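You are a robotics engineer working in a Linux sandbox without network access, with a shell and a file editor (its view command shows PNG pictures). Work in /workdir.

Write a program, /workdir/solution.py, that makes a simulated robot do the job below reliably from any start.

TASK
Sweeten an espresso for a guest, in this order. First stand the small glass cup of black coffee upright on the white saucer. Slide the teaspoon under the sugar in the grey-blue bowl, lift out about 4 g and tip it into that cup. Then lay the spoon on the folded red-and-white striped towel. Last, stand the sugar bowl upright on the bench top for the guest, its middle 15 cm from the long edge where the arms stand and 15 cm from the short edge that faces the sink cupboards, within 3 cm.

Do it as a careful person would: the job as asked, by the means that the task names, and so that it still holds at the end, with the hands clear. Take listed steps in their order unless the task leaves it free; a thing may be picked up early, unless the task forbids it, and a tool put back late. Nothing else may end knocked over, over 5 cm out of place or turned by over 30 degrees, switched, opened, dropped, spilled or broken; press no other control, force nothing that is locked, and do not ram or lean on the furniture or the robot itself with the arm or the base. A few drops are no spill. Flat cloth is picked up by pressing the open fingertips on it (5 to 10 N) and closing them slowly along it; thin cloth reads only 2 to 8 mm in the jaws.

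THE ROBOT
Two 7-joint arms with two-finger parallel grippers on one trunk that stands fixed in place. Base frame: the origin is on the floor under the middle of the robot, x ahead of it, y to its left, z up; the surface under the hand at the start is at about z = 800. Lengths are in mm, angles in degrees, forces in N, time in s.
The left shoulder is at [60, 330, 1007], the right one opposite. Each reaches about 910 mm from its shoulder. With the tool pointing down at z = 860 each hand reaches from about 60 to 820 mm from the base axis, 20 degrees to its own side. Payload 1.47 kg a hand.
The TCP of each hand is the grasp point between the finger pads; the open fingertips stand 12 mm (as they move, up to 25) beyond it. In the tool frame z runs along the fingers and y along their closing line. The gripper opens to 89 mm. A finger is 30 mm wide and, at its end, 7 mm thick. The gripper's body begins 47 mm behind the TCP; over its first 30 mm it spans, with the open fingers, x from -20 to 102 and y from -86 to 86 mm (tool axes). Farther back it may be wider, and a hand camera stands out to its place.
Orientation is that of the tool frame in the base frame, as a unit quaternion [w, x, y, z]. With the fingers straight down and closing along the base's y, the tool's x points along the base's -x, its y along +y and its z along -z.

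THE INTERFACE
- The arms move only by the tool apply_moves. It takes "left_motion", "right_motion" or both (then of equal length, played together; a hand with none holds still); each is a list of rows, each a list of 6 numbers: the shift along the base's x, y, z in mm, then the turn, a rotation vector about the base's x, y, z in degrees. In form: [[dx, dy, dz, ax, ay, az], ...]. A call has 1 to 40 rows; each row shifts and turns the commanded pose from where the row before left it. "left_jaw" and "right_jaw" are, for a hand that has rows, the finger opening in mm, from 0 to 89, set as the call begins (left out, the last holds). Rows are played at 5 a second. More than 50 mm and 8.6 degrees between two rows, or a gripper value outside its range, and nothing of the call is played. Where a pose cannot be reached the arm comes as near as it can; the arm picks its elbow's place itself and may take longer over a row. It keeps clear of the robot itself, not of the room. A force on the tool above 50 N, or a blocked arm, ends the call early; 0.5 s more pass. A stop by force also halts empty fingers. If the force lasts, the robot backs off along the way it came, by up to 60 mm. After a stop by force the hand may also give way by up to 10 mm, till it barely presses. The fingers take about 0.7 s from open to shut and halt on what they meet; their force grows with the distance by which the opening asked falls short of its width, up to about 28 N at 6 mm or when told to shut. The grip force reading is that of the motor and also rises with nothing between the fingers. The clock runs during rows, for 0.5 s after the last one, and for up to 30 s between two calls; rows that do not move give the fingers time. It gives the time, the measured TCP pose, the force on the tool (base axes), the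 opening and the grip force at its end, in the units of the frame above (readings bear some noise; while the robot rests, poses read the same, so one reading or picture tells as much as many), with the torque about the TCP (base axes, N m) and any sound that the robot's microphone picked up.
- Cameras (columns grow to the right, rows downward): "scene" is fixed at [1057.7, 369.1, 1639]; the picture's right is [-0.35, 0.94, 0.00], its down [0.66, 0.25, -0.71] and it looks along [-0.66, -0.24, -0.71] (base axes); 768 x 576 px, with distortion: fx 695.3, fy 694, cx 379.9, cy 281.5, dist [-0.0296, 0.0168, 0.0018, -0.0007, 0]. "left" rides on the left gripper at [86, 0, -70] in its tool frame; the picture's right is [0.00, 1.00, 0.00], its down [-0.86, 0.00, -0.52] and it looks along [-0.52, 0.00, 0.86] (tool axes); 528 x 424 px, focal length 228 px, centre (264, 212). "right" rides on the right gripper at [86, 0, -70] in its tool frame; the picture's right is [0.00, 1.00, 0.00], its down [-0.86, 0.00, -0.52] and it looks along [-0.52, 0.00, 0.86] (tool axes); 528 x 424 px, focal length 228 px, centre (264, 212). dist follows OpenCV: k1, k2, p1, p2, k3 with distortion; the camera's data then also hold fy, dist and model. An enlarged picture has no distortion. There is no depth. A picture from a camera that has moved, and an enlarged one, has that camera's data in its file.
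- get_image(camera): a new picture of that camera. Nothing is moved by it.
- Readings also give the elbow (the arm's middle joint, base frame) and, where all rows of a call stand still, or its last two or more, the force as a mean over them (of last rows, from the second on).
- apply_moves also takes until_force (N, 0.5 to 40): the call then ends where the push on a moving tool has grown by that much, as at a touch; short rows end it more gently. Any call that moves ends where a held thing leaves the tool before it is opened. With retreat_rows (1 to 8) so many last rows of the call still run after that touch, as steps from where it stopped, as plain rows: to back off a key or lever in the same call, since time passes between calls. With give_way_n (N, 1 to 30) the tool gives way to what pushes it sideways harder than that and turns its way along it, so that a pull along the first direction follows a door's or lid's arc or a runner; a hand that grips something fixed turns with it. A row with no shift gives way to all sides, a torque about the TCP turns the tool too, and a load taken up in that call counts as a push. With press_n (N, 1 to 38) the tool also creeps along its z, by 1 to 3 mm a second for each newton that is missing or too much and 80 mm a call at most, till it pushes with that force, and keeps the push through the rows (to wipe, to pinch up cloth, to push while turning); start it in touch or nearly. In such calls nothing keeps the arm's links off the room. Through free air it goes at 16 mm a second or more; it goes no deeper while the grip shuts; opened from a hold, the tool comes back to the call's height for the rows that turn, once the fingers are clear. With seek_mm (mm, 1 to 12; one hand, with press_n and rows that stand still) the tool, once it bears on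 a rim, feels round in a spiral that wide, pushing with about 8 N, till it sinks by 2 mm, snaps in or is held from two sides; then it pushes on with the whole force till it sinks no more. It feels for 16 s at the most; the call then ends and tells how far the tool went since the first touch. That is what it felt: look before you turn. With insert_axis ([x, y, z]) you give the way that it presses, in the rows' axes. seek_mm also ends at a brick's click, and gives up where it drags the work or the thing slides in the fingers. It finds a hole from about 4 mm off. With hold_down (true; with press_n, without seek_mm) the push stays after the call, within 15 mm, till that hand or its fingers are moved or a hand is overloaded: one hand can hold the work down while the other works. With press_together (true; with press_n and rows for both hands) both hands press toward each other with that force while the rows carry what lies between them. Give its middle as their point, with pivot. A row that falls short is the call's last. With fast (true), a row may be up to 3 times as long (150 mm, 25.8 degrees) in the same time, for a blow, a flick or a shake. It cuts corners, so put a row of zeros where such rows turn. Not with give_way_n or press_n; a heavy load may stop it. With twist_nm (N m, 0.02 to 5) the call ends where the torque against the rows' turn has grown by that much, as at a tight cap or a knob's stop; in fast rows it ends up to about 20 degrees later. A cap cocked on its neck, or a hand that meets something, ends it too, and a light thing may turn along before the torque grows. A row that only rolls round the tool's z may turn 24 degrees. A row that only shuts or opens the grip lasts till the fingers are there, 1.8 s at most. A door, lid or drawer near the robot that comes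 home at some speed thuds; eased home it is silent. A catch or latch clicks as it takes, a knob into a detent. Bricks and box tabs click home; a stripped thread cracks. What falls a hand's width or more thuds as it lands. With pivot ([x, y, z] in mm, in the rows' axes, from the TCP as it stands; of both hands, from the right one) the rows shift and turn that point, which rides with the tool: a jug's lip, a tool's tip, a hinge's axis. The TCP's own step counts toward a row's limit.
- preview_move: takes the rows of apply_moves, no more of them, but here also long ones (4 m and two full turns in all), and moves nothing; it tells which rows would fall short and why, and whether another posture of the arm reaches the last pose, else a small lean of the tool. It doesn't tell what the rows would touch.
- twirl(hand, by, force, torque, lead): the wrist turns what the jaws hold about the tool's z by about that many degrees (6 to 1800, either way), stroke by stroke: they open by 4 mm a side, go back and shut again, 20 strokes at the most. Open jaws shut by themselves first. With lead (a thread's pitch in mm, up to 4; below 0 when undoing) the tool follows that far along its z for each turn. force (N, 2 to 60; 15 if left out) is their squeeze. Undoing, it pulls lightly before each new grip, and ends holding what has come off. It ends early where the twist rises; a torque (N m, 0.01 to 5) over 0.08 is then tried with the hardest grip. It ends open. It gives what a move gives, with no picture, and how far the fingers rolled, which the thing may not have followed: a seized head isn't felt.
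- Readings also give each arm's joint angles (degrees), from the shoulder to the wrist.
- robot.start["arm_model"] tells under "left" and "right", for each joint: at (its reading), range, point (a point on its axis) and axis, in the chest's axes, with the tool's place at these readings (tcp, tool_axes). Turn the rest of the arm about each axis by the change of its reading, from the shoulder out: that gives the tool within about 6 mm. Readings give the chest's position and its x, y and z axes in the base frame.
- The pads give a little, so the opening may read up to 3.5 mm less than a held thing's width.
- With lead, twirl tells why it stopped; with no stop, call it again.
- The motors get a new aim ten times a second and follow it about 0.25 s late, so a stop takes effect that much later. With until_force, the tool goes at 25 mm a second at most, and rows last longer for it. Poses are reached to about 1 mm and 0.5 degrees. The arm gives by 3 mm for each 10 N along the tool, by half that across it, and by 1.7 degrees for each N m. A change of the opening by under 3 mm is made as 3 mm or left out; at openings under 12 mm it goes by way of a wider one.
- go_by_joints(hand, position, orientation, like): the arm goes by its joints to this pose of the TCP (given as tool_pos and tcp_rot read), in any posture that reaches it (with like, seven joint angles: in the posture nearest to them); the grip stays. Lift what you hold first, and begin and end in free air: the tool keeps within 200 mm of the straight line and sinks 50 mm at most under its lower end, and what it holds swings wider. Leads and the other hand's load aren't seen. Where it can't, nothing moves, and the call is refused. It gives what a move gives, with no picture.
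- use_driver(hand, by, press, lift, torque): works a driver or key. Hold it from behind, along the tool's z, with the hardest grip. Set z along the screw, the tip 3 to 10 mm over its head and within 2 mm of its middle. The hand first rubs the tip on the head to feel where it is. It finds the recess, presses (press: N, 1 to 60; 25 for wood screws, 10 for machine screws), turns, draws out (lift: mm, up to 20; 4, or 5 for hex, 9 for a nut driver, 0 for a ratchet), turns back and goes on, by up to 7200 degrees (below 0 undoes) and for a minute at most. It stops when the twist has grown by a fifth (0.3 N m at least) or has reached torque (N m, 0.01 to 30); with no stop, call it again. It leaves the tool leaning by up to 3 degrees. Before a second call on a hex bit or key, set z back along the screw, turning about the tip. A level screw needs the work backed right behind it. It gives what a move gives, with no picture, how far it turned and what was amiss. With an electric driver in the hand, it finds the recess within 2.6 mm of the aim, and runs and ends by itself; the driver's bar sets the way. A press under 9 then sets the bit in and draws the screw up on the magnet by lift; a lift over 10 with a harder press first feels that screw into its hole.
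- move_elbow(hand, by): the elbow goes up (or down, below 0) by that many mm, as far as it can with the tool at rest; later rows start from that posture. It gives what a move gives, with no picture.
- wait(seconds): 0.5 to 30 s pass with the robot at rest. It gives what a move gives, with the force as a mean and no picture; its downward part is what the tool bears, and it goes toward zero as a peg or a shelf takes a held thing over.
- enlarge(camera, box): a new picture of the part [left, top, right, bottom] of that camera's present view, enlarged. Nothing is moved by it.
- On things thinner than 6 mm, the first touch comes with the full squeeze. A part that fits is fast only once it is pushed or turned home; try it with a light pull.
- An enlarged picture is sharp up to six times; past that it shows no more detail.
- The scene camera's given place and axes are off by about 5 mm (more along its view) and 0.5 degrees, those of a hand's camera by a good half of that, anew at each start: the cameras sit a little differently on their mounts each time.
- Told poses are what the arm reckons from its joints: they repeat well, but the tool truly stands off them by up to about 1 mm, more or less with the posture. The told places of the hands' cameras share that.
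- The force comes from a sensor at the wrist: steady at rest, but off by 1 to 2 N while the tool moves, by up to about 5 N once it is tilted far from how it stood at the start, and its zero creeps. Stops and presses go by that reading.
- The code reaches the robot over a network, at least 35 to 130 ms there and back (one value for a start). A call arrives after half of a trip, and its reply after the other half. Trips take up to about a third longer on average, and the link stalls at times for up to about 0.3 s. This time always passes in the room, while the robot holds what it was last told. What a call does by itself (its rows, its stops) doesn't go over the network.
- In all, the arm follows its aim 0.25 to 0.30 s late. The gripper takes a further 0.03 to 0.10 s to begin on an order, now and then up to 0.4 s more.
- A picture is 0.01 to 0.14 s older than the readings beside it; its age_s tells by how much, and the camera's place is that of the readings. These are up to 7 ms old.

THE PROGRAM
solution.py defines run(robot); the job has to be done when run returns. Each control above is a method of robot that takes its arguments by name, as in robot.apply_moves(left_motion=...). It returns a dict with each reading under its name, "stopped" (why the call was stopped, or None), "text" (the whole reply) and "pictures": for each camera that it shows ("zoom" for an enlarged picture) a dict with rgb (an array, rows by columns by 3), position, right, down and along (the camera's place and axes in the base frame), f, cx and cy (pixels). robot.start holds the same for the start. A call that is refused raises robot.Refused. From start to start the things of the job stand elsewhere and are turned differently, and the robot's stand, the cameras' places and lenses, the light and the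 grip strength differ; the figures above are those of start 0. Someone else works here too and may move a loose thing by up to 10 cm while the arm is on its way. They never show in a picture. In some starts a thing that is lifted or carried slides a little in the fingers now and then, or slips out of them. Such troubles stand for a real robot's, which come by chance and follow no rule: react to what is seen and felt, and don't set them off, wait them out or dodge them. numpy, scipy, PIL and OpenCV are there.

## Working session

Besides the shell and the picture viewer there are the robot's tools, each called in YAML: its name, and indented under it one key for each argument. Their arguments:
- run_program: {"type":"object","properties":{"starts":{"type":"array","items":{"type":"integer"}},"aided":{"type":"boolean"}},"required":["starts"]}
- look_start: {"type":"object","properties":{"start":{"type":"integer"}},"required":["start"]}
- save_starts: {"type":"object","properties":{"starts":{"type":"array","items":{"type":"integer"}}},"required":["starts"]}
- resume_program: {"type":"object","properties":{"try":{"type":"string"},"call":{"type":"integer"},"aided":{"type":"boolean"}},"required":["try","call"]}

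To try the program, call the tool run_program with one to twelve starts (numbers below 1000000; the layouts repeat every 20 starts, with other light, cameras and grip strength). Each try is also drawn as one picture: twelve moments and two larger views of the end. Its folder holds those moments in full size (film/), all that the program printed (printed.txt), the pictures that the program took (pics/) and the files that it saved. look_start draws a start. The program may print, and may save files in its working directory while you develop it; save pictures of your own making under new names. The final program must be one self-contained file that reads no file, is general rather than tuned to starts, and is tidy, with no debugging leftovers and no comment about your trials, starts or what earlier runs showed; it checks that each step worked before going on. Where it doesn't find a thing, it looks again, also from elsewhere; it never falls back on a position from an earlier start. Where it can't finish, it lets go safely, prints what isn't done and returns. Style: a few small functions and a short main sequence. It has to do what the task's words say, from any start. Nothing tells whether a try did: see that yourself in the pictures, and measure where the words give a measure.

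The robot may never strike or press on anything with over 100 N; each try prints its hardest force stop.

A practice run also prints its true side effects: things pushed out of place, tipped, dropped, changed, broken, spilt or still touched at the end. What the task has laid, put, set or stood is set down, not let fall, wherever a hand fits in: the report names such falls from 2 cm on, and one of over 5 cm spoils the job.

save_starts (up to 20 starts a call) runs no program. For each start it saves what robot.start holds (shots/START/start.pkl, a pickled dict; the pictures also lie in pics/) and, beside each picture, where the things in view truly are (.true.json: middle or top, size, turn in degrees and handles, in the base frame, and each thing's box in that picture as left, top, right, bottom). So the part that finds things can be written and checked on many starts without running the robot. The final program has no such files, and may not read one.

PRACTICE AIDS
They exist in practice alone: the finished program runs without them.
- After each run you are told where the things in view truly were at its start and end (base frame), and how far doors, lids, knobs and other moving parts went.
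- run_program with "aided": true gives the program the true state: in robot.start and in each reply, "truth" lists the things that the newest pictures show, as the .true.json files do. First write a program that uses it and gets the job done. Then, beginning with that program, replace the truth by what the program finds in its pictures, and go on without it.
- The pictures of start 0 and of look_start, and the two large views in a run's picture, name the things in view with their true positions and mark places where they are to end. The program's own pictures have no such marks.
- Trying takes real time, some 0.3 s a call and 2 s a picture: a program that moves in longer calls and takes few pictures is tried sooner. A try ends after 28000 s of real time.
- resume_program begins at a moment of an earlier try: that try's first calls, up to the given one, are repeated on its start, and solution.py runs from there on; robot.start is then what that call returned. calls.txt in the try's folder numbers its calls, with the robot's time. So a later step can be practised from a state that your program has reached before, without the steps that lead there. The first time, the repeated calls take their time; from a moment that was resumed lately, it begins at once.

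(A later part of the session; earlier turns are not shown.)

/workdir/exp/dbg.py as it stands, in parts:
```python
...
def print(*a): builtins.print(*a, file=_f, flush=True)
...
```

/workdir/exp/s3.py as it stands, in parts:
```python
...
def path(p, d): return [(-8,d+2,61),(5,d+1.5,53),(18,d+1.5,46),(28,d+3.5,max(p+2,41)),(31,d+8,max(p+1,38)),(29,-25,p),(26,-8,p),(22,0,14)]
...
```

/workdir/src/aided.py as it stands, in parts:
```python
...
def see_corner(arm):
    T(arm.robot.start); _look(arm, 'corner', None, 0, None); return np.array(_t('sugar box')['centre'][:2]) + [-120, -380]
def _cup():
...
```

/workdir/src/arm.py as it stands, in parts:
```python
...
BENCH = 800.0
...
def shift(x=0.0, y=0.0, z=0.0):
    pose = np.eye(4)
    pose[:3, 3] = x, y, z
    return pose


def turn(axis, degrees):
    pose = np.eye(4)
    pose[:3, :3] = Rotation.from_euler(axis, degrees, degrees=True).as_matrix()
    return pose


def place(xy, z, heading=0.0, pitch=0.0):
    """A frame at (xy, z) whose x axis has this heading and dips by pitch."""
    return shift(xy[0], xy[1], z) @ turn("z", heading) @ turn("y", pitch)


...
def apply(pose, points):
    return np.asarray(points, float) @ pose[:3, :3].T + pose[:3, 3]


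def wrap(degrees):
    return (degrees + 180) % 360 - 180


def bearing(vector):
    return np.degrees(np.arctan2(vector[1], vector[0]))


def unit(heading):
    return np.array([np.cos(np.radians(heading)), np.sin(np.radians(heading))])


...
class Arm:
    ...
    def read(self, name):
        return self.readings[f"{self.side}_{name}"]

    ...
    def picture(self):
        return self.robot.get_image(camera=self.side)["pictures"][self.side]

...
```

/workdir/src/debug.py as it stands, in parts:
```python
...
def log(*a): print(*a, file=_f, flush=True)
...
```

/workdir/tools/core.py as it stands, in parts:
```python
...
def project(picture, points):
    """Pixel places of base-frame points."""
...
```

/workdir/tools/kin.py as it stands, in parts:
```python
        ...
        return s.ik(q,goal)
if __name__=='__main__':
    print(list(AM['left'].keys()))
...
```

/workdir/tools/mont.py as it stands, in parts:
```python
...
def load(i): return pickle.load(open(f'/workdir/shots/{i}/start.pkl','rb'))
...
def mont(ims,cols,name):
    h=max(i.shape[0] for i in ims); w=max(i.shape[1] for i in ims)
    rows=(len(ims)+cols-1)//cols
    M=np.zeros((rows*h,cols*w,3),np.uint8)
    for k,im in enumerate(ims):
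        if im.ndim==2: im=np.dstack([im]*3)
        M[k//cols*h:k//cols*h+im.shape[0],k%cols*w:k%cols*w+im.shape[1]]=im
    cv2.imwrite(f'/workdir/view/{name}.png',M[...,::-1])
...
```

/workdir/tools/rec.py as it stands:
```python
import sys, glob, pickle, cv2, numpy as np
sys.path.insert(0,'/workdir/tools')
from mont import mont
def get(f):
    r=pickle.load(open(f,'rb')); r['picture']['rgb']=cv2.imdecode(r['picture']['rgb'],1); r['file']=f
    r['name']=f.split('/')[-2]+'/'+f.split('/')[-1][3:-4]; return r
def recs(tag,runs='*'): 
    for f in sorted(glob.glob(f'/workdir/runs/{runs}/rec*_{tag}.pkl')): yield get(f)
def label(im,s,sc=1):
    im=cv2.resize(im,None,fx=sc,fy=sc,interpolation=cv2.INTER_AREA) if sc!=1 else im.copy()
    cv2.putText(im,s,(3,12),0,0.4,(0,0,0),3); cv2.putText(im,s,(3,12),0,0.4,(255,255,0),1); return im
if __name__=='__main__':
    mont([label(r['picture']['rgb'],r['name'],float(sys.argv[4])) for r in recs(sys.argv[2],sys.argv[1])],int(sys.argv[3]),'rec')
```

View /workdir/view/rec.png

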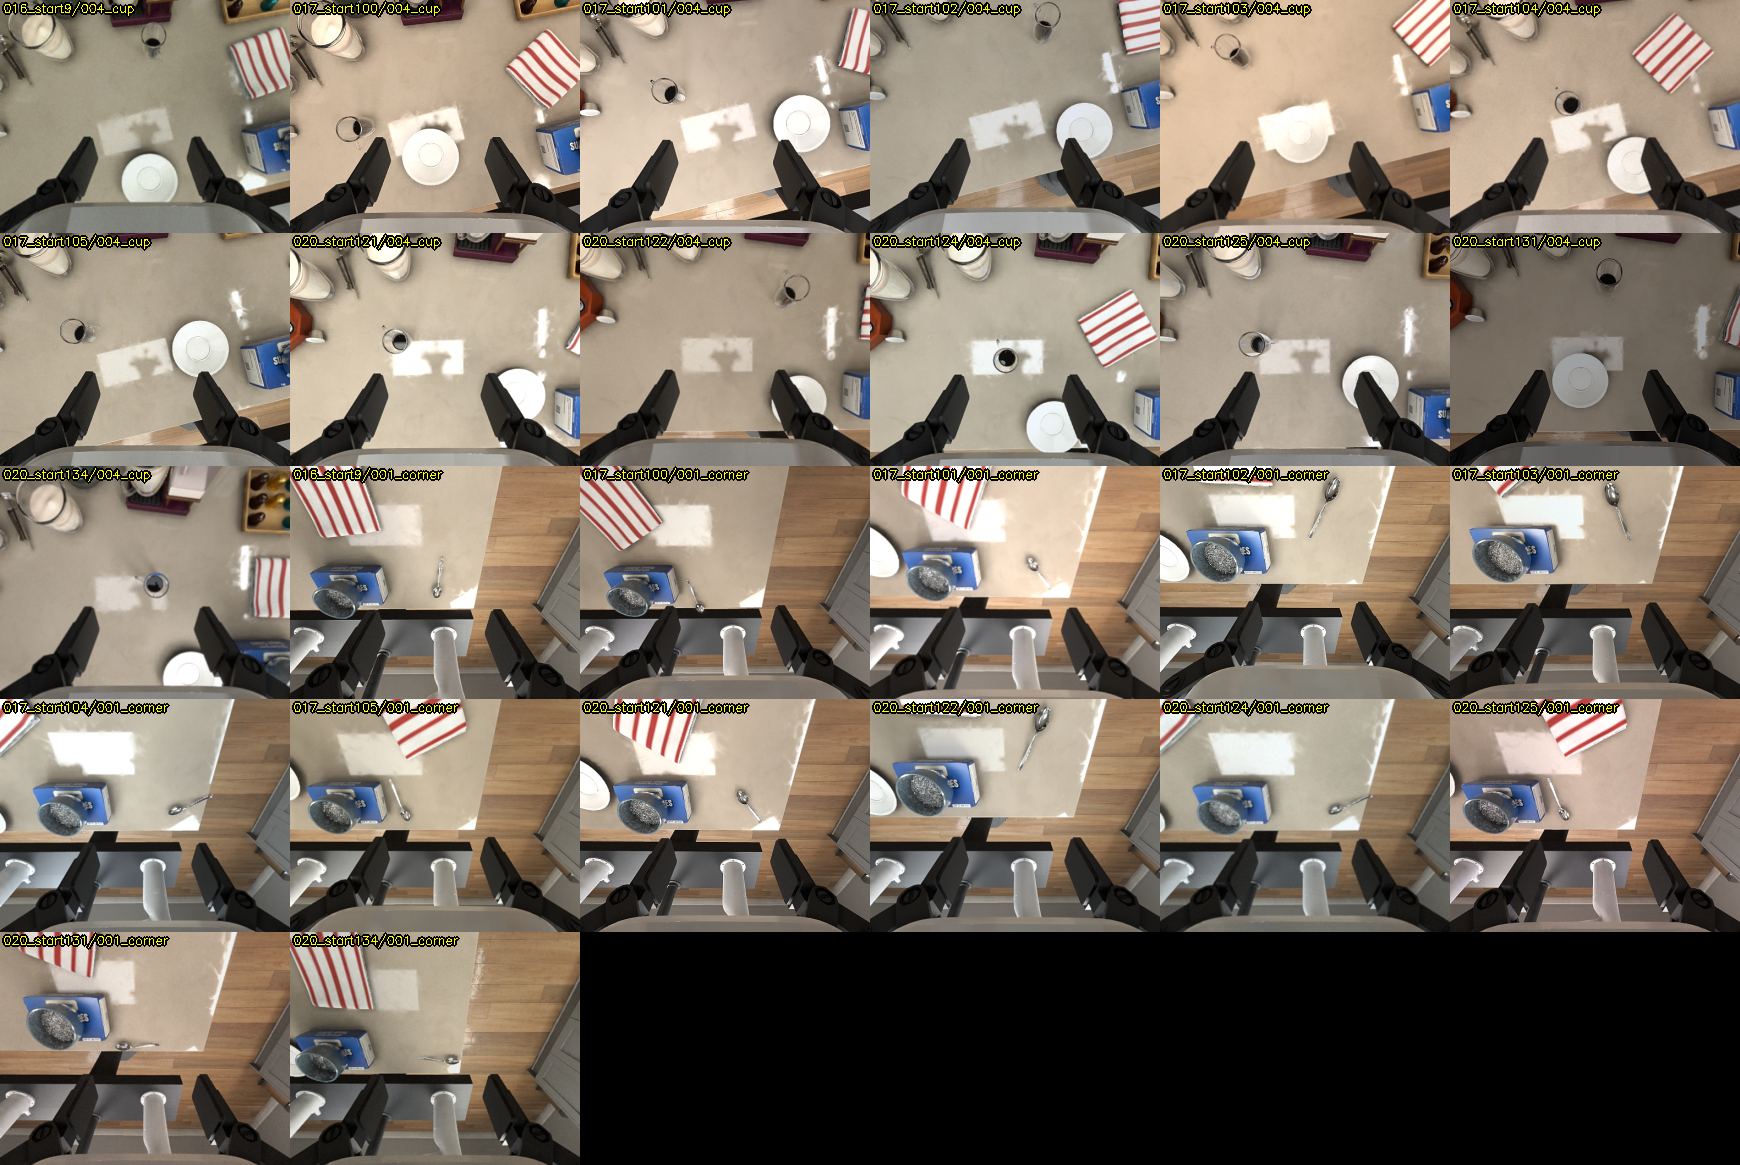

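```bash
cd /workdir && python - <<'E'
import sys; sys.path.insert(0,'tools'); sys.path.insert(0,'src')
from rec import *
from arm import *
from core import project
from mont import load
print({(s,load(i)['pictures'][s]['rgb'].shape,round(load(i)['pictures'][s]['f'],1),load(i)['pictures'][s]['cx'],'dist' in load(i)['pictures'][s] ) for i in range(20) for s in('left','right')})
print({(r['picture']['rgb'].shape,round(r['picture']['f'],1)) for r in list(recs('cup'))+list(recs('corner'))})
r=next(recs('spoonZ')); print({k:(v if k!='rgb' else v.shape) for k,v in r['picture'].items()})
ims=[]
def rect(p,pose,h,us,vs):
    U,V=np.meshgrid(us,vs); uv=project(p,apply(pose,np.stack([U,V,h(U)],-1))).astype(np.float32)-.5
    return cv2.remap(p['rgb'],uv[...,0],uv[...,1],cv2.INTER_LINEAR)
H=lambda u:np.interp(u,[-70,-55,-20,0,19,27,44,70],[2,2,6,10,14,11,7,10])
for run in('020_start124','020_start134','020_start122','016_start9'):
    R=list(recs('spoonZ',run))
    for r in R[1:3]:
        t=r['truth']['teaspoon']; im=rect(r['picture'],place(t['centre'],800,t['yaw']),H,np.arange(-80,80,.2),np.arange(20,-20,-.2))
        for u in range(-70,71,10): cv2.line(im,(400+u*5,0),(400+u*5,8),(255,0,0))
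        for v in range(-15,16,5): cv2.line(im,(0,100+v*5),(8,100+v*5),(255,0,0))
        ims.append(label(im,r['name']))
mont(ims,2,'rec')
ims=[]
for run in sorted({r['name'].split('/')[0] for r in recs('cup')}):
    R=list(recs('cupZ',run))
    for r in R[1:3]:
        t=r['truth']['small glass cup']; im=rect(r['picture'],place(np.array(t['centre'][:2])-13*unit(t['yaw']),800,t['yaw']),lambda u:u*0+np.where(u>31,62,76),np.arange(-40,70,.5),np.arange(40,-40,-.5))
        ims.append(label(im,r['name'][4:]))
mont(ims,7,'rec2')
E
```

```text
{('right', (424, 528, 3), 228.5, 264.0, False), ('left', (424, 528, 3), 228.5, 264.0, False)}
{((424, 528, 3), 228.5)}
{'position': array([ 471.2, -289.1, 1149.8]), 'right': array([ 0.8565, -0.5161, -0.    ]), 'down': array([-0.5161, -0.8565,  0.0046]), 'along': array([-0.0024, -0.004 , -1.    ]), 'f': 763.0, 'cx': 390.9, 'cy': 106.8, 'age_s': 0.025, 'rgb': (424, 528, 3)}
```

View /workdir/view/rec.png

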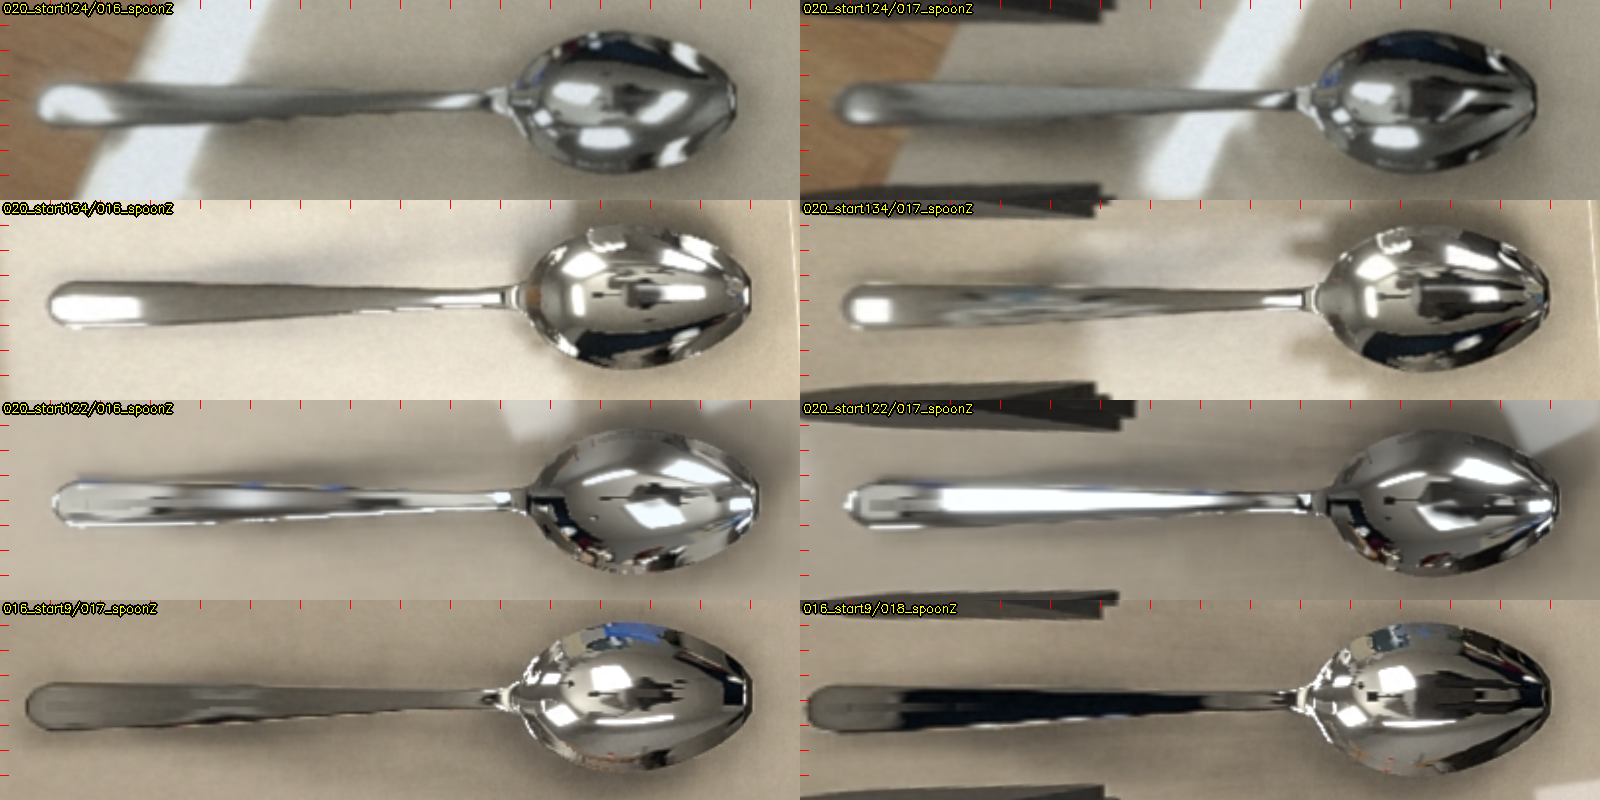

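View /workdir/view/rec2.png

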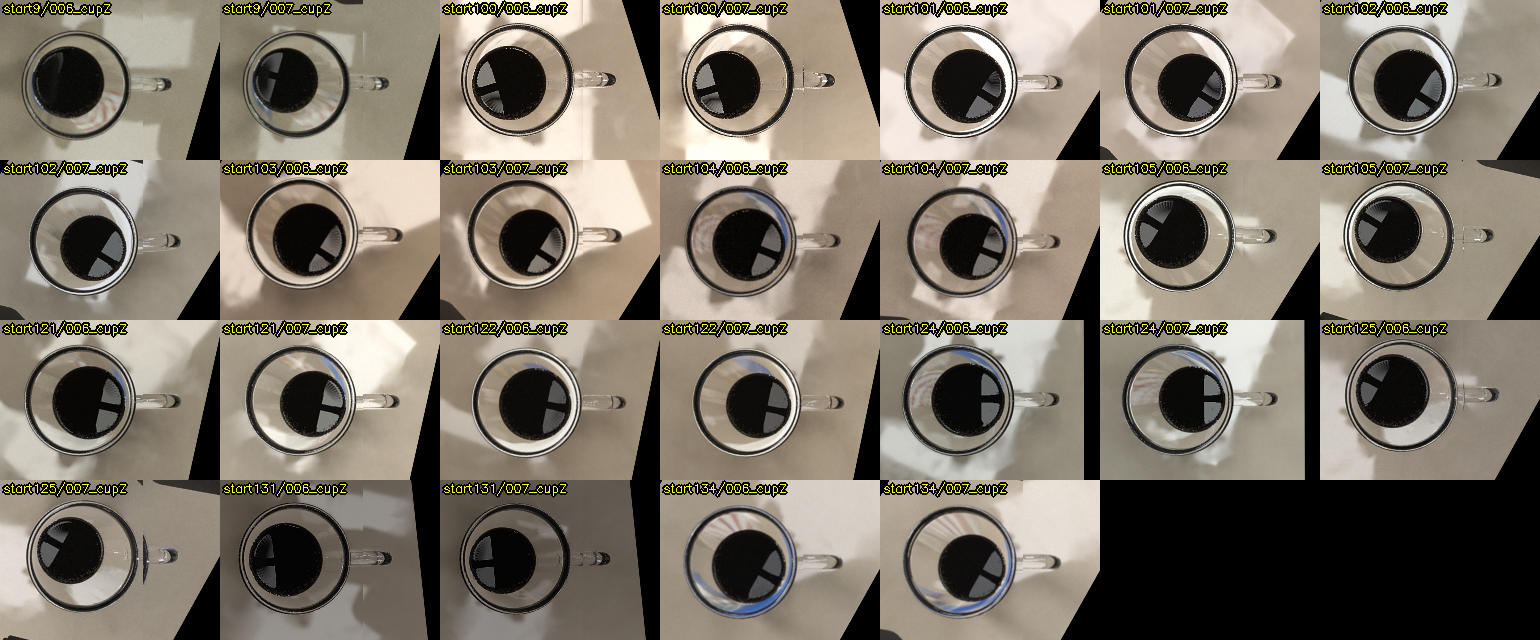

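```bash
cd /workdir && cat > src/fit.py <<'E'


# ---------------------------------------------------------------- fitting outlines to pictures

def project(picture, points):
    """Pixel places, as column + 1j * row, of points in the base frame."""
    ray = (points - picture["position"]) @ np.array([picture["right"], picture["down"], picture["along"]]).T
    return (ray[..., 0] + 1j * ray[..., 1]) * picture["f"] / np.maximum(ray[..., 2], 1) + picture["cx"] + 1j * picture["cy"]


def sample(image, pixels):
    """The image's values at these pixels, zero outside it."""
    padded = np.pad(image, 1)
    return padded[np.clip(pixels.imag + 1, 0, image.shape[0] + 1).astype(int),
                  np.clip(pixels.real + 1, 0, image.shape[1] + 1).astype(int)]


def smooth(image, sigma):
    return cv2.GaussianBlur(np.float32(image), (0, 0), sigma)


def edge_field(picture, sigma):
    """For each pixel the doubled direction of the edge there, of length 1 where it is clear."""
    image = smooth(np.log(picture["rgb"] + 25.0), 0.7)
    across, down = cv2.Sobel(image, -1, 1, 0), cv2.Sobel(image, -1, 0, 1)
    xx, yy, xy = (smooth(product.sum(2), sigma) for product in (across ** 2, down ** 2, across * down))
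    return (yy - xx - 2j * xy) / (xx + yy + 8 * np.percentile(xx + yy, 25) + 0.01)


def line(*points):
    """The straight pieces between successive points."""
    points = np.array(points, float)
    return np.stack([points[:-1], points[1:]], 1)


def ring(radius, height, count=28):
    return line(*[(*radius * unit(angle), height) for angle in np.linspace(0, 360, count + 1)])


def posed(frame, steps, points):
    """The points under each step (x, y, z, heading, pitch, roll) from a frame."""
    spins = frame[:3, :3] @ Rotation.from_euler("ZYX", steps[:, 3:], degrees=True).as_matrix()
    return points @ spins.transpose(0, 2, 1) + apply(frame, steps[:, :3])[:, None]


def grid(x=0, y=0, z=0, heading=0, pitch=0, roll=0):
    return np.stack(np.meshgrid(x, y, z, heading, pitch, roll), -1).reshape(-1, 6).astype(float)


def span(half, step):
    return np.arange(-half, half + step / 2, step)


def rate(picture, field, outline, marks, frame, steps):
    """How well the outline lies on edges, and each mark's points on its shade, for every step."""
    scores = []
    for some in np.array_split(steps, len(steps) // 4000 + 1):
        ends = project(picture, posed(frame, some, outline.reshape(-1, 3)))
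        along = (ends[:, 1::2] - ends[:, ::2]).conj() ** 2
        score = (sample(field, (ends[:, 1::2] + ends[:, ::2]) / 2) * along / (np.abs(along) + 1e-9)).real.mean(1)
        for shade, points in marks:
            score = score * sample(shade, project(picture, posed(frame, some, points))).mean(1)
        scores.append(score)
    return np.concatenate(scores)


def fit(picture, outline, frame, steps, marks=()):
    """The best pose for an outline, starting from a grid of steps from a frame, and its score."""
    spread = np.array([np.diff(np.unique(column)).min(initial=1e9) % 1e9 for column in steps.T])
    pixels = picture["f"] / np.linalg.norm(frame[:3, 3] - picture["position"])
    chance = np.random.default_rng(0)
    for sigma in np.geomspace(max(1.5, 0.5 * pixels * max(spread[:2].max(), 1)), 1.0, 5):
        scores = rate(picture, edge_field(picture, sigma), outline, marks, frame, steps)
        best = np.argsort(-scores)[:40]
        step, score = steps[best[0]], scores[best[0]]
        spread = spread / 2
        steps = np.r_[steps[best], np.repeat(steps[best], 30, 0) + chance.normal(size=(30 * len(best), 6)) * spread]
    return frame @ place(step[:2], step[2], step[3], step[4]) @ turn("x", step[5]), score
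E
cat > src/see.py <<'E'


# ---------------------------------------------------------------- the things

SPOON_EDGE = np.array([(-70, 1.5, 2), (-66, 4.2, 1.5), (-55, 4.4, 1.5), (-43, 4, 2.5), (-31, 3.5, 4), (-19, 3, 5.5),
                       (-7, 2.5, 8), (5, 2.1, 10.5), (14, 1.8, 12.5), (22, 1.9, 12.5), (24, 3, 12), (26, 6.5, 11),
                       (30, 10.3, 9.5), (35, 12.8, 8.3), (40, 14, 7.5), (45, 14.4, 7.2), (50, 14, 7.2), (55, 12.7, 7.6),
                       (60, 10.7, 8.2), (65, 7.7, 9), (69, 3.8, 9.8), (70, 0, 10)])
SPOON = np.r_[line(*SPOON_EDGE), line(*SPOON_EDGE * (1, -1, 1))]
E
cat > tools/v.py <<'E'
import sys,time; sys.path.insert(0,'/workdir/tools')
from rec import *
exec(''.join(open(f'/workdir/src/{p}.py').read() for p in('arm','fit','see')))
np.set_printoptions(precision=2,suppress=True,linewidth=200)
def tcup(r): t=r['truth']['small glass cup']; return place(np.array(t['centre'][:2])-13*unit(t['yaw']),t['foot_top_z'][0],t['yaw'])
def tsaucer(r): return place(r['truth']['saucer']['centre'],800)
def tbowl(r): t=r['truth']['sugar bowl']; return place(t['centre'],t['foot_top_z'][0])
def tspoon(r): t=r['truth']['teaspoon']; return place(t['centre'],800 if t['foot_top_z'][0]<808 else 816,t['yaw'])
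def ttowel(r): t=r['truth']['folded tea towel']; return place(t['centre'],800,t['yaw'])
def draw(im,p,outline,pose,col=(0,255,0)):
    e=project(p,apply(pose,outline.reshape(-1,3)))-.5-.5j
    for a,b in zip(e[::2],e[1::2]): cv2.line(im,(int(a.real*8),int(a.imag*8)),(int(b.real*8),int(b.imag*8)),col,1,cv2.LINE_AA,3)
    return im
E
cat > exp/cal1.py <<'E'
exec(open('/workdir/tools/v.py').read())
def scan(tag,tf,outline,n,cands,sel=lambda r:True):
    R=[r for r in recs(tag) if sel(r)]; R=R[::max(1,len(R)//n)]; S=np.zeros((len(cands[0]),len(cands[1])))
    for r in R:
        p=r['picture']; pose,s=fit(p,outline,tf(r),grid(span(6,2),span(6,2))); F=edge_field(p,1.)
        for i,z in enumerate(cands[1]):
            for j,ra in enumerate(cands[0]): S[j,i]+=rate(p,F,ring(ra,z),(),pose,grid())[0]/len(R)
    print(tag,len(R),'z',cands[1]); 
    for ra,row in zip(cands[0],S): print(ra,row)
scan('cupZ',tcup,ring(26,75),30,(np.arange(19,24.1,.5),np.arange(20,50,4)))
scan('cupZ',tcup,ring(26,75),30,(np.arange(24,29.1,1),np.arange(72,79,2)))
scan('saucerZ',tsaucer,ring(74.5,19.5),20,(np.r_[np.arange(26,33,1.),73,74,75,76],[4,6,8,10,18,20]))
scan('bowlZ',tbowl,np.r_[ring(43,58),ring(46,58)],30,(np.arange(41,49.1,1),[54,56,58,60]))
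E
time python exp/cal1.py
```

```text
cupZ 38 z [20 24 28 32 36 40 44 48]
19.0 [0.08 0.09 0.13 0.19 0.26 0.28 0.23 0.19]
19.5 [0.12 0.14 0.19 0.27 0.32 0.31 0.25 0.24]
20.0 [0.15 0.18 0.24 0.34 0.36 0.31 0.27 0.26]
20.5 [0.18 0.23 0.29 0.39 0.38 0.32 0.29 0.27]
21.0 [0.22 0.29 0.36 0.43 0.38 0.33 0.29 0.26]
21.5 [0.29 0.35 0.42 0.46 0.38 0.33 0.29 0.25]
22.0 [0.34 0.4  0.47 0.47 0.37 0.31 0.26 0.23]
22.5 [0.39 0.43 0.5  0.44 0.34 0.27 0.23 0.22]
23.0 [0.42 0.46 0.49 0.38 0.29 0.22 0.21 0.2 ]
23.5 [0.44 0.48 0.45 0.32 0.23 0.19 0.19 0.2 ]
24.0 [0.45 0.47 0.38 0.27 0.19 0.18 0.18 0.2 ]
cupZ 38 z [72 74 76 78]
24.0 [0.41 0.46 0.5  0.55]
25.0 [0.55 0.61 0.66 0.67]
26.0 [0.69 0.74 0.75 0.68]
27.0 [0.7  0.71 0.67 0.61]
28.0 [0.67 0.64 0.59 0.49]
29.0 [0.56 0.51 0.41 0.34]
saucerZ 23 z [4, 6, 8, 10, 18, 20]
26.0 [0.24 0.25 0.26 0.3  0.38 0.37]
27.0 [0.26 0.27 0.3  0.34 0.4  0.38]
28.0 [0.29 0.31 0.36 0.39 0.4  0.37]
29.0 [0.38 0.42 0.44 0.45 0.38 0.37]
30.0 [0.52 0.52 0.49 0.47 0.39 0.37]
31.0 [0.58 0.55 0.54 0.5  0.38 0.37]
32.0 [0.6  0.59 0.56 0.51 0.38 0.37]
73.0 [0.29 0.33 0.36 0.38 0.49 0.56]
74.0 [0.35 0.37 0.38 0.4  0.66 0.75]
75.0 [0.37 0.39 0.42 0.47 0.78 0.78]
76.0 [0.4  0.44 0.5  0.56 0.76 0.69]
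bowlZ 48 z [54, 56, 58, 60]
41.0 [0.05 0.05 0.06 0.16]
42.0 [0.11 0.13 0.22 0.33]
43.0 [0.22 0.32 0.51 0.4 ]
44.0 [0.39 0.48 0.46 0.55]
45.0 [0.52 0.55 0.62 0.69]
46.0 [0.6  0.69 0.78 0.72]
47.0 [0.66 0.71 0.7  0.6 ]
48.0 [0.65 0.65 0.55 0.43]
49.0 [0.56 0.45 0.36 0.32]
real	0m20.705s
user	0m19.575s
sys	0m1.324s
```

```bash
cd /workdir && cat > exp/t1.py <<'E'
exec(open('/workdir/tools/v.py').read())
ims=[]
for r in list(recs('towel'))[:12]:
    U,V=np.meshgrid(np.arange(-100,100,.8),np.arange(100,-100,-.8)); uv=project(r['picture'],apply(ttowel(r),np.stack([U,V,U*0+16],-1)))
    im=cv2.remap(r['picture']['rgb'],np.float32(uv.real-.5),np.float32(uv.imag-.5),1); ims.append(label(im,r['name'][4:]))
    if len(ims) in(1,4):
        red=(im[...,0]*1.-im[...,1]); 
        for ax in(0,1):
            pr=red.mean(ax); 
            if pr.std()>15: on=pr>(pr.max()+np.median(pr))/2; print(ax,(np.flatnonzero(np.diff(on))+.5)*.8-100)
mont(ims,6,'rec')
E
python exp/t1.py
```

```text
0 [-70.8 -63.6 -35.6 -27.6  -5.2   6.8  29.2  37.2  64.4  71.6]
0 [-73.2 -66.8 -41.2 -33.2 -10.8   0.4  22.8  30.8  58.   65.2]
```

View /workdir/view/rec.png

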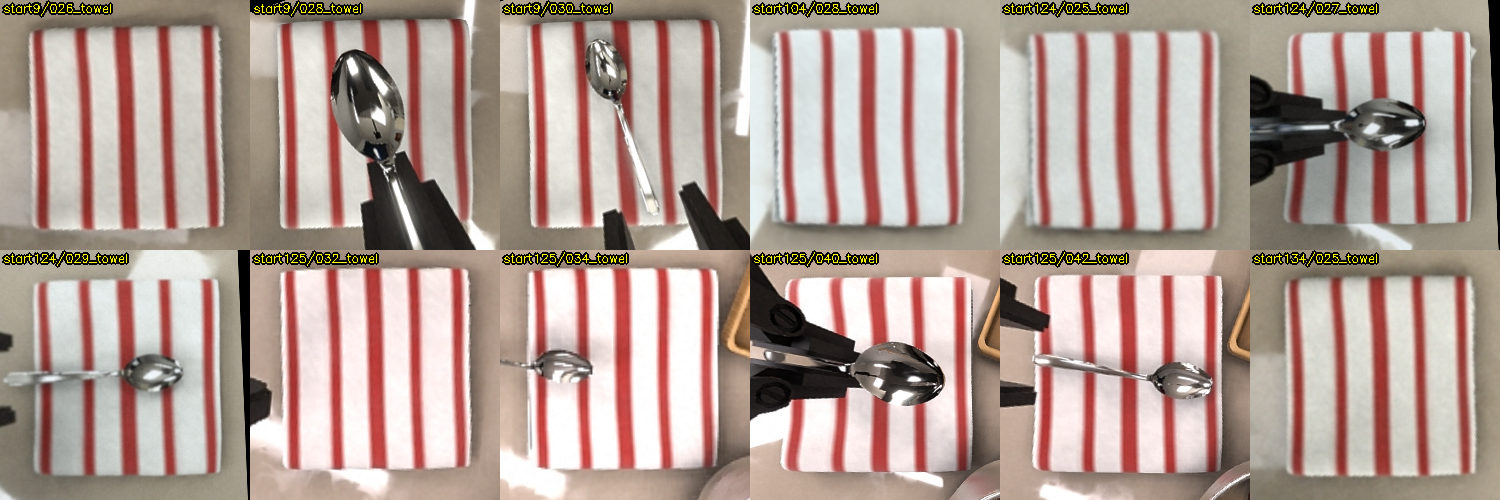

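```bash
cd /workdir && python - <<'E'
s=open('src/fit.py').read()
a=s.index('def rate(')
s=s[:a]+'''def rate(picture, field, outlines, marks, frame, steps):
    """For every step, from 0 to 1: how well all outlines lie on edges and all marks on their shades."""
    scores = []
    for some in np.array_split(steps, len(steps) // 4000 + 1):
        score = 1.0
        for outline in outlines:
            ends = project(picture, posed(frame, some, outline.reshape(-1, 3)))
            along = np.conj(ends[:, 1::2] - ends[:, ::2]) ** 2
            match = sample(field, (ends[:, 1::2] + ends[:, ::2]) / 2) * along / (np.abs(along) + 1e-9)
            score = score * np.maximum(match.real.mean(1), 0.01) ** (1 / len(outlines))
        for shade, points in marks:
            score = score * sample(shade, project(picture, posed(frame, some, points.reshape(-1, 3)))).mean(1)
        scores.append(score)
    return np.concatenate(scores)


def fit(picture, outlines, frame, steps, marks=()):
    """Refines a grid of steps from a frame to the pose where the outlines fit best; gives it with its score."""
    spread = np.array([np.ptp(column) / max(len(np.unique(column)) - 1, 1) for column in steps.T])
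    pixels = picture["f"] / np.linalg.norm(frame[:3, 3] - picture["position"])
    chance = np.random.default_rng(0)
    for sigma in np.geomspace(max(1.2, 0.4 * pixels * spread[:2].max()), 1.0, 5):
        scores = rate(picture, edge_field(picture, sigma), outlines, marks, frame, steps)
        best = np.argsort(-scores)[:60]
        step, score, spread = steps[best[0]], scores[best[0]], spread * 0.55
        steps = np.r_[steps[best], np.repeat(steps[best], 25, 0) + chance.normal(size=(25 * len(best), 6)) * spread]
    return frame @ place(step[:2], step[2], step[3], step[4]) @ turn("x", step[5]), score


def scan(picture, outlines, pitch, marks=(), **others):
    """Fits outlines anywhere on the bench in a picture, from a grid so many mm apart."""
    frame = place(picture["position"] + picture["along"] * (picture["position"][2] - BENCH), BENCH)
    half = 1.2 * (picture["position"][2] - BENCH)
    steps = grid(span(half, pitch), span(half, pitch), **others)
    inside = sample(np.ones(picture["rgb"].shape[:2], bool), project(picture, apply(frame, steps[:, :3])))
    return fit(picture, outlines, frame, steps[inside], marks)
'''
open('src/fit.py','w').write(s)
s=open('src/see.py').read()
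a=s.index('SPOON = ')
s=s[:a]+'''HANDLE, SCOOP = (np.r_[line(*part), line(*part * (1, -1, 1))] for part in (SPOON_EDGE[:10], SPOON_EDGE[10:]))
CUP = [ring(26.3, 75.5), ring(22.5, 28)]
CUP_HANDLE = [line(*[(x, y, 62) for x in range(32, 51, 3)]) for y in (-3.2, 3.2)] + [line((50, -2.5, 60), (50, 0, 60), (50, 2.5, 60))]
SAUCER = [ring(75, 19, 40), ring(31.5, 5)]
BOWL = [np.r_[ring(46.2, 58), ring(43, 58)]]
BOX_HEIGHT, BOWL_HEIGHT = 54, 58


def ramp(values, low, high):
    return np.clip((values - low) / (high - low), 0, 1)


def tones(picture):
    """The logarithms of red, green and blue, relative to the picture's prevailing colour."""
    logs = smooth(np.log(picture["rgb"] + 10.0), 0.8)
    return np.moveaxis(logs - np.median(logs[:260].reshape(-1, 3), 0), 2, 0)


def see_corner(arm):
    """The pose of the bench's corner between the long edge at the arms and the short edge on their right."""
    picture = arm.picture()
    top = ramp(tones(picture)[2], -0.45, -0.15)
    edges = [line(*[(far, 0, 0) for far in range(0, 241, 15)]), line(*[(0, far, 0) for far in range(0, 241, 15)])]
    marks = [(top, edges[0] + (0, 9, 0)), (1 - top, edges[0] - (0, 9, 0)), (top, edges[1] + (9, 0, 0)), (1 - top, edges[1] - (9, 0, 0))]
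    pose, score = scan(picture, edges, 5, marks, heading=(-2, 0, 2))
    log('see corner', score)
    return pose if score > 0.15 else None


def coffee(picture):
    return [(ramp(tones(picture)[1], -0.5, -1.1), ring(12, 28, 10))]


def see_cup(arm, near=None):
    """The cup's foot, with the x axis along its handle."""
    if near is None:
        picture = arm.picture()
        near, _ = scan(picture, CUP, 3, coffee(picture))
    picture = arm.close_up(apply(near, (0, 0, 60)), 62)
    pose, score = fit(picture, CUP, near, grid(span(24, 1.5), span(24, 1.5)), coffee(picture))
    handle, s2 = fit(picture, CUP_HANDLE, pose, grid(heading=span(180, 2)))
    log('see cup', score, s2)
    return handle if score > 0.2 else None


def see_saucer(arm, near=None):
    if near is None:
        picture = arm.picture()
        near = scan(picture, SAUCER, 3, [(ramp(tones(picture)[2], -0.3, 0.2), ring(55, 12, 12))])[0][:2, 3]
    pose, score = fit(arm.close_up((*near, BENCH + 20), 105), SAUCER[:1], place(near, BENCH), grid(span(24, 1.5), span(24, 1.5)))
    log('see saucer', score)
    return pose[:2, 3] if score > 0.2 else None
'''
open('src/see.py','w').write(s)
E
cat > exp/t2.py <<'E'
exec(open('/workdir/tools/v.py').read())
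def rep(name,rows):
    A=np.array([x[1:] for x in rows]); print(name,len(rows),'err',np.percentile(A[:,0],[50,90,100]),'score',np.percentile(A[:,1],[0,10,50]), A[:,2:].size and np.percentile(np.abs(A[:,2:]),[50,90,100],axis=0).T)
    for x in sorted(rows,key=lambda x:-x[1])[:3]+sorted(rows,key=lambda x:x[2])[:3]: print('   ',x[0],np.array(x[1:]))
def err(a,b): return np.linalg.norm(a[:2,3]-b[:2,3])
log=lambda *a:None
class A:
    def __init__(s,r): s.r=r
    def picture(s): return s.r['picture']
    def close_up(s,*a): return s.r['picture']
if __name__=='__main__':
    t=time.time(); rows=[]
    for r in recs('corner'):
        sc=[]; log=lambda *a:sc.append(a[1]); p=see_corner(A(r)); T=place(np.array(r['truth']['sugar box']['centre'][:2])+(30,-230),800)
        rows.append((r['name'],err(p@shift(150,150),T) if p is not None else 999,sc[0]))
    rep('corner',rows); print(time.time()-t)
    rows=[]
    for r in recs('cup'):
        p=r['picture']; pose,s=scan(p,CUP,3,coffee(p)); rows.append((r['name'],err(pose,tcup(r)),s))
    rep('cup',rows); print(time.time()-t)
    rows=[]
    for r in recs('saucer'):
        p=r['picture']; pose,s=scan(p,SAUCER,3,[(ramp(tones(p)[2], -0.3, 0.2), ring(55, 12, 12))]); rows.append((r['name'],err(pose,tsaucer(r)),s))
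    rep('saucer',rows); print(time.time()-t)
    rows=[]
    for r in recs('cupZ'):
        T=tcup(r)
        if r['truth']['small glass cup']['tilt']>3 or r['holding']=='cup' or T[2,3]>810: continue
        sc=[]; log=lambda *a:sc.append(a[1:]); p=see_cup(A(r),place(T[:2,3]+(7,-9),T[2,3]))
        rows.append((r['name'],err(p,T) if p is not None else 999,sc[0][0],wrap(bearing(p[:2,0])-bearing(T[:2,0])) if p is not None else 0,sc[0][1]))
    rep('cupZ',rows); print([(x[0],round(x[3]),round(x[4],2)) for x in rows if abs(x[3])>8]); print(time.time()-t)
    rows=[]
    for r in recs('saucerZ'):
        T=tsaucer(r); sc=[]; log=lambda *a:sc.append(a[1:]); p=see_saucer(A(r),T[:2,3]+(7,-9))
        rows.append((r['name'],np.linalg.norm(p-T[:2,3]) if p is not None else 999,sc[0][0]))
    rep('saucerZ',rows); print(time.time()-t)
E
python exp/t2.py
```

```text
corner 13 err [103.55 999.   999.  ] score [0.13 0.15 0.2 ] 0
    016_start9/001_corner [999.     0.15]
    020_start122/001_corner [999.     0.13]
    020_start125/001_corner [999.     0.15]
    020_start122/001_corner [999.     0.13]
    016_start9/001_corner [999.     0.15]
    020_start125/001_corner [999.     0.15]
13.76099443435669
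cup 17 err [  5.49 368.59 492.29] score [0.29 0.33 0.45] 0
    016_start9/004_cup [492.29   0.31]
    017_start101/023_cup [376.59   0.29]
    017_start101/012_cup [363.26   0.35]
    017_start101/023_cup [376.59   0.29]
    016_start9/004_cup [492.29   0.31]
    017_start100/004_cup [1.35 0.35]
24.895025968551636
saucer 17 err [    3.28     7.08 19422.13] score [0.3  0.37 0.67] 0
    017_start102/011_saucer [19422.13     0.3 ]
    016_start9/002_saucer [8.24 0.65]
    020_start125/002_saucer [6.3  0.82]
    017_start102/011_saucer [19422.13     0.3 ]
    017_start104/002_saucer [2.87 0.37]
    020_start134/002_saucer [2.19 0.37]
36.62483811378479
cupZ 68 err [  2.27   4.1  999.  ] score [0.08 0.31 0.78] [[  0.93  99.77 162.42]
 [  0.54   0.72   0.77]]
    016_start9/024_cupZ [999.     0.11   0.     0.28]
    017_start104/024_cupZ [999.     0.15   0.     0.55]
    020_start124/023_cupZ [999.     0.16   0.     0.66]
    020_start125/030_cupZ [999.     0.08   0.     0.66]
    016_start9/024_cupZ [999.     0.11   0.     0.28]
    020_start134/023_cupZ [999.     0.12   0.     0.47]
[('016_start9/005_cupZ', -20, np.float64(0.16)), ('016_start9/008_cupZ', 50, np.float64(0.09)), ('017_start100/005_cupZ', 74, np.float64(0.46)), ('017_start100/008_cupZ', -92, np.float64(0.12)), ('017_start101/005_cupZ', -162, np.float64(0.07)), ('017_start102/005_cupZ', 144, np.float64(0.35)), ('017_start103/005_cupZ', 140, np.float64(0.45)), ('017_start103/026_cupZ', -43, np.float64(0.29)), ('020_start121/005_cupZ', -130, np.float64(0.13)), ('020_start122/005_cupZ', 119, np.float64(0.23)), ('020_start125/008_cupZ', -136, np.float64(0.15)), ('020_start131/008_cupZ', 118, np.float64(0.14))]
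55.94656205177307
saucerZ 45 err [  3.01   4.48 999.  ] score [0.01 0.66 0.84] 0
    017_start102/010_saucerZ [999.     0.01]
    017_start102/012_saucerZ [999.     0.01]
    016_start9/003_saucerZ [5.51 0.74]
    017_start102/010_saucerZ [999.     0.01]
    017_start102/012_saucerZ [999.     0.01]
    017_start102/009_saucerZ [2.   0.34]
61.48219633102417
```

```bash
cd /workdir && cat > exp/t3.py <<'E'
exec(open('/workdir/exp/t2.py').read().split("if __name__")[0])
ims=[]
for r in list(recs('corner'))[:3]:
    p=r['picture']; top = ramp(tones(p)[2], -0.45, -0.15); ims.append(label(np.uint8(np.dstack([top]*3)*255),r['name'],.7))
for r in recs('cup'):
    p=r['picture']; pose,s=scan(p,CUP,3,coffee(p))
    if err(pose,tcup(r))>12: ims.append(label(draw(p['rgb'].copy(),p,np.concatenate(CUP),pose),r['name']+' %.2f'%s,.7))
mont(ims,4,'rec')
E
python exp/t3.py
```

```text
(no output)
```

View /workdir/view/rec.png

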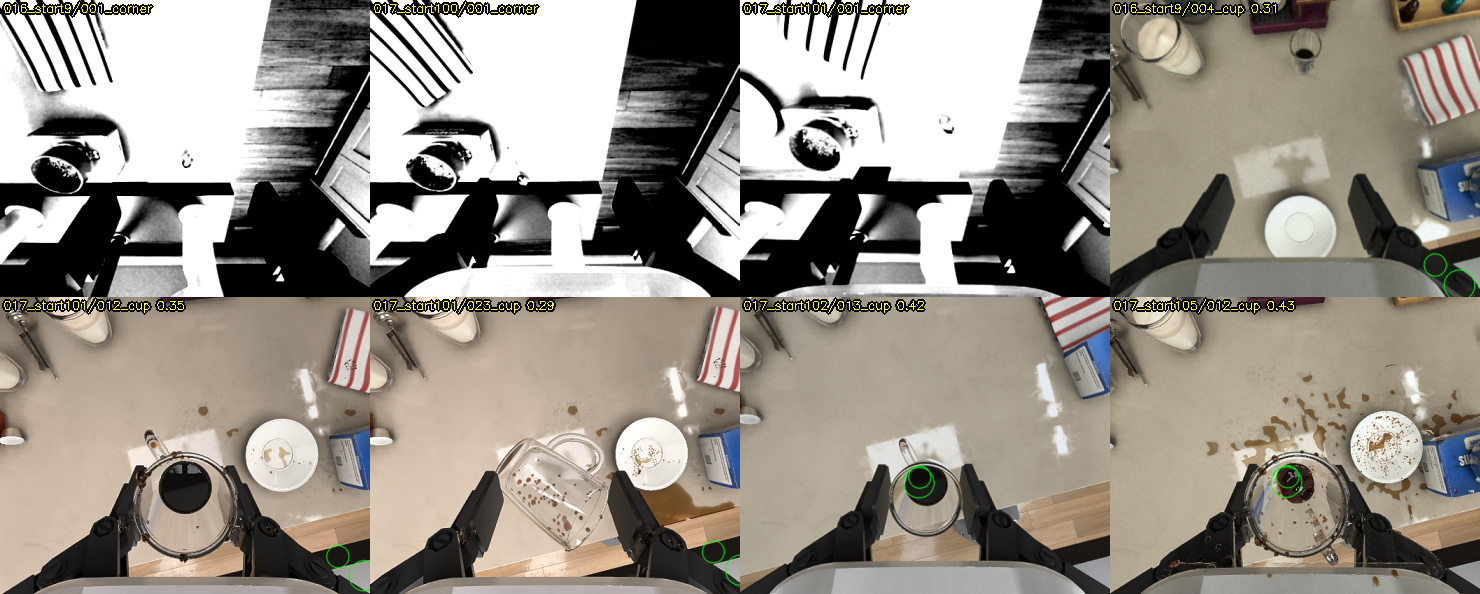

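```bash
cd /workdir && python - <<'E'
s=open('src/see.py').read()
a=s.index('def see_corner')
s=s[:a]+'''def see_corner(arm):
    """The pose of the bench's corner between the long edge at the arms and the short edge on their right."""
    picture = arm.picture()
    red, green, blue = tones(picture)
    top = ramp(red - blue, 0.25, 0.1) * ramp(green, -0.7, -0.4)
    edges = [line(*[(far, 0, 0) for far in range(0, 241, 15)]), line(*[(0, far, 0) for far in range(0, 241, 15)])]
    marks = [(top, edges[0] + (0, 9, 0)), (1 - top, edges[0] - (0, 9, 0)), (top, edges[1] + (9, 0, 0)), (1 - top, edges[1] - (9, 0, 0))]
    pose, score = scan(picture, edges, 5, marks, heading=(-2, 0, 2))
    log('see corner', score)
    return pose if score > 0.15 else None


def cup_marks(picture):
    dark = ramp(tones(picture)[1], -0.4, -1.0)
    return [(dark, ring(12, 28, 10)), (1 - dark, ring(33, 76, 12))]


def see_cup(arm, near=None):
    """The cup's foot, with the x axis along its handle."""
    if near is None:
        picture = arm.picture()
        near, _ = scan(picture, CUP, 3, cup_marks(picture))
    picture = arm.close_up(apply(near, (0, 0, 60)), 62)
    pose, score = fit(picture, CUP, near, grid(span(24, 1.5), span(24, 1.5)), cup_marks(picture))
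    handle, s2 = fit(picture, CUP_HANDLE, pose, grid(heading=span(180, 2)))
    log('see cup', score, s2)
    return (handle if s2 > 0.3 else pose) if score > 0.2 else None


def see_saucer(arm, near=None):
    if near is None:
        picture = arm.picture()
        near = scan(picture, SAUCER, 3, [(ramp(tones(picture)[2], -0.3, 0.2), ring(55, 12, 12))])[0][:2, 3]
    pose, score = fit(arm.close_up((*near, BENCH + 20), 105), SAUCER[:1], place(near, BENCH), grid(span(24, 1.5), span(24, 1.5)))
    log('see saucer', score)
    return pose[:2, 3] if score > 0.2 else None


def bowl_marks(picture):
    red, _, blue = tones(picture)
    return [(ramp(blue - red, 0.05, 0.25), ring(44.5, 58, 12))]


def towel_fit(picture):
    red, green, blue = tones(picture)
    stripe = ramp(red - green - 1.5 * np.abs(green - blue), 0.15, 0.45)
    def lines(places): return np.array([(x, y, 16) for x in places for y in range(-70, 71, 28)], float)
    border = [line(*[(x, y, 14) for x in range(-72, 73, 18)]) for y in (-78, 78)]
    return scan(picture, [np.concatenate(border)], 6, [(stripe, lines((-67, -32.5, 0, 32.5, 67))), (1 - stripe, lines((-50, -17, 17, 50)))], heading=range(0, 180, 6))
'''
open('src/see.py','w').write(s)
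E
cat > exp/t4.py <<'E'
exec(open('/workdir/exp/t2.py').read().split("if __name__")[0])
t=time.time(); rows=[]
for r in recs('corner'):
    sc=[]; log=lambda *a:sc.append(a[1]); p=see_corner(A(r)); T=place(np.array(r['truth']['sugar box']['centre'][:2])+(30,-230),800)
    rows.append((r['name'],err(p@shift(150,150),T) if p is not None else 999,sc[0]))
rep('corner',rows); print(time.time()-t)
rows=[]
for r in recs('cup'):
    if r['name'][-7:]!='004_cup': continue
    p=r['picture']; pose,s=scan(p,CUP,3,cup_marks(p)); rows.append((r['name'],err(pose,tcup(r)),s))
rep('cup',rows); print(time.time()-t)
rows=[]
for r in list(recs('bowl'))[::2]:
    p=r['picture']; pose,s=scan(p,BOWL,3,bowl_marks(p),z=(0,54)); rows.append((r['name'],err(pose,tbowl(r)),s,pose[2,3]-tbowl(r)[2,3]))
rep('bowl',rows); print(time.time()-t)
rows=[]
for r in list(recs('bowlZ'))[::2]:
    T=tbowl(r);p=r['picture']; pose,s=fit(p,BOWL,T@shift(7,-9),grid(span(24,1.5),span(24,1.5))); rows.append((r['name'],err(pose,T),s))
rep('bowlZ',rows); print(time.time()-t)
rows=[]
for r in list(recs('towel')):
    pose,s=towel_fit(r['picture']); rows.append((r['name'],err(pose,ttowel(r)),s))
rep('towel',rows); print(time.time()-t)
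rows=[]
for r in list(recs('spoon'))[::2]:
    T=tspoon(r);p=r['picture']; pose,s=scan(p,[HANDLE[::2],SCOOP[::2]],5,heading=range(0,360,10)); rows.append((r['name'],err(pose,T),s,wrap(bearing(pose[:2,0])-bearing(T[:2,0]))))
rep('spoon',rows); print(time.time()-t)
rows=[]
for r in list(recs('spoonZ'))[::3]:
    T=tspoon(r);p=r['picture']; pose,s=fit(p,[HANDLE,SCOOP],T@place((5,-4),0,6),grid(span(15,2.5),span(15,2.5),heading=span(15,3))); rows.append((r['name'],err(pose,T),s,wrap(bearing(pose[:2,0])-bearing(T[:2,0]))))
rep('spoonZ',rows); print(time.time()-t)
E
python exp/t4.py
```

```text
corner 13 err [  6.59 999.   999.  ] score [0.12 0.13 0.31] 0
    017_start105/001_corner [999.     0.12]
    020_start122/001_corner [999.     0.13]
    020_start125/001_corner [999.     0.14]
    017_start105/001_corner [999.     0.12]
    020_start122/001_corner [999.     0.13]
    020_start125/001_corner [999.     0.14]
13.46126413345337
cup 13 err [2.54 5.4  7.7 ] score [0.24 0.39 0.56] 0
    016_start9/004_cup [7.7  0.24]
    020_start134/004_cup [5.41 0.62]
    020_start131/004_cup [5.39 0.57]
    016_start9/004_cup [7.7  0.24]
    020_start122/004_cup [2.02 0.39]
    017_start100/004_cup [1.36 0.41]
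23.739938497543335
bowl 13 err [1.64 5.66 6.55] score [0.75 0.77 0.84] [[ 9.75 11.7  12.63]]
    017_start100/029_bowl [6.55 0.79 5.28]
    020_start134/012_bowl [5.75 0.84 6.72]
    017_start100/013_bowl [5.32 0.8  3.27]
    020_start124/030_bowl [0.97 0.75 2.35]
    017_start104/013_bowl [3.5  0.77 6.5 ]
    017_start100/029_bowl [6.55 0.79 5.28]
34.976446866989136
bowlZ 24 err [3.32 5.71 8.21] score [0.45 0.5  0.67] 0
    016_start9/034_bowlZ [8.21 0.52]
    020_start134/034_bowlZ [6.53 0.45]
    017_start103/014_bowlZ [6.32 0.58]
    020_start134/034_bowlZ [6.53 0.45]
    020_start125/046_bowlZ [4.28 0.48]
    020_start124/033_bowlZ [3.88 0.5 ]
37.66614365577698
towel 14 err [ 3.96  8.98 14.45] score [0.18 0.21 0.34] 0
    020_start125/032_towel [14.45  0.2 ]
    020_start125/034_towel [10.29  0.18]
    016_start9/030_towel [5.93 0.22]
    020_start125/034_towel [10.29  0.18]
    020_start125/032_towel [14.45  0.2 ]
    016_start9/028_towel [5.79 0.22]
61.34253430366516
spoon 12 err [300.01 353.92 392.03] score [0.71 0.72 0.75] [[102.84 162.12 172.35]]
    020_start124/014_spoon [ 392.03    0.72 -111.81]
    020_start121/028_spoon [356.23   0.74 164.38]
    020_start134/014_spoon [333.14   0.71  81.29]
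    020_start134/014_spoon [333.14   0.71  81.29]
    020_start131/014_spoon [305.04   0.72  76.68]
    020_start124/014_spoon [ 392.03    0.72 -111.81]
95.8519937992096
spoonZ 34 err [2.43 4.93 7.2 ] score [0.6  0.75 0.8 ] [[0.85 2.72 5.09]]
    016_start9/019_spoonZ [7.2  0.68 0.88]
    017_start103/018_spoonZ [ 6.98  0.6  -5.09]
    020_start125/038_spoonZ [ 5.08  0.76 -3.08]
    017_start103/018_spoonZ [ 6.98  0.6  -5.09]
    016_start9/019_spoonZ [7.2  0.68 0.88]
    020_start125/025_spoonZ [ 1.64  0.75 -2.64]
100.22033500671387
```

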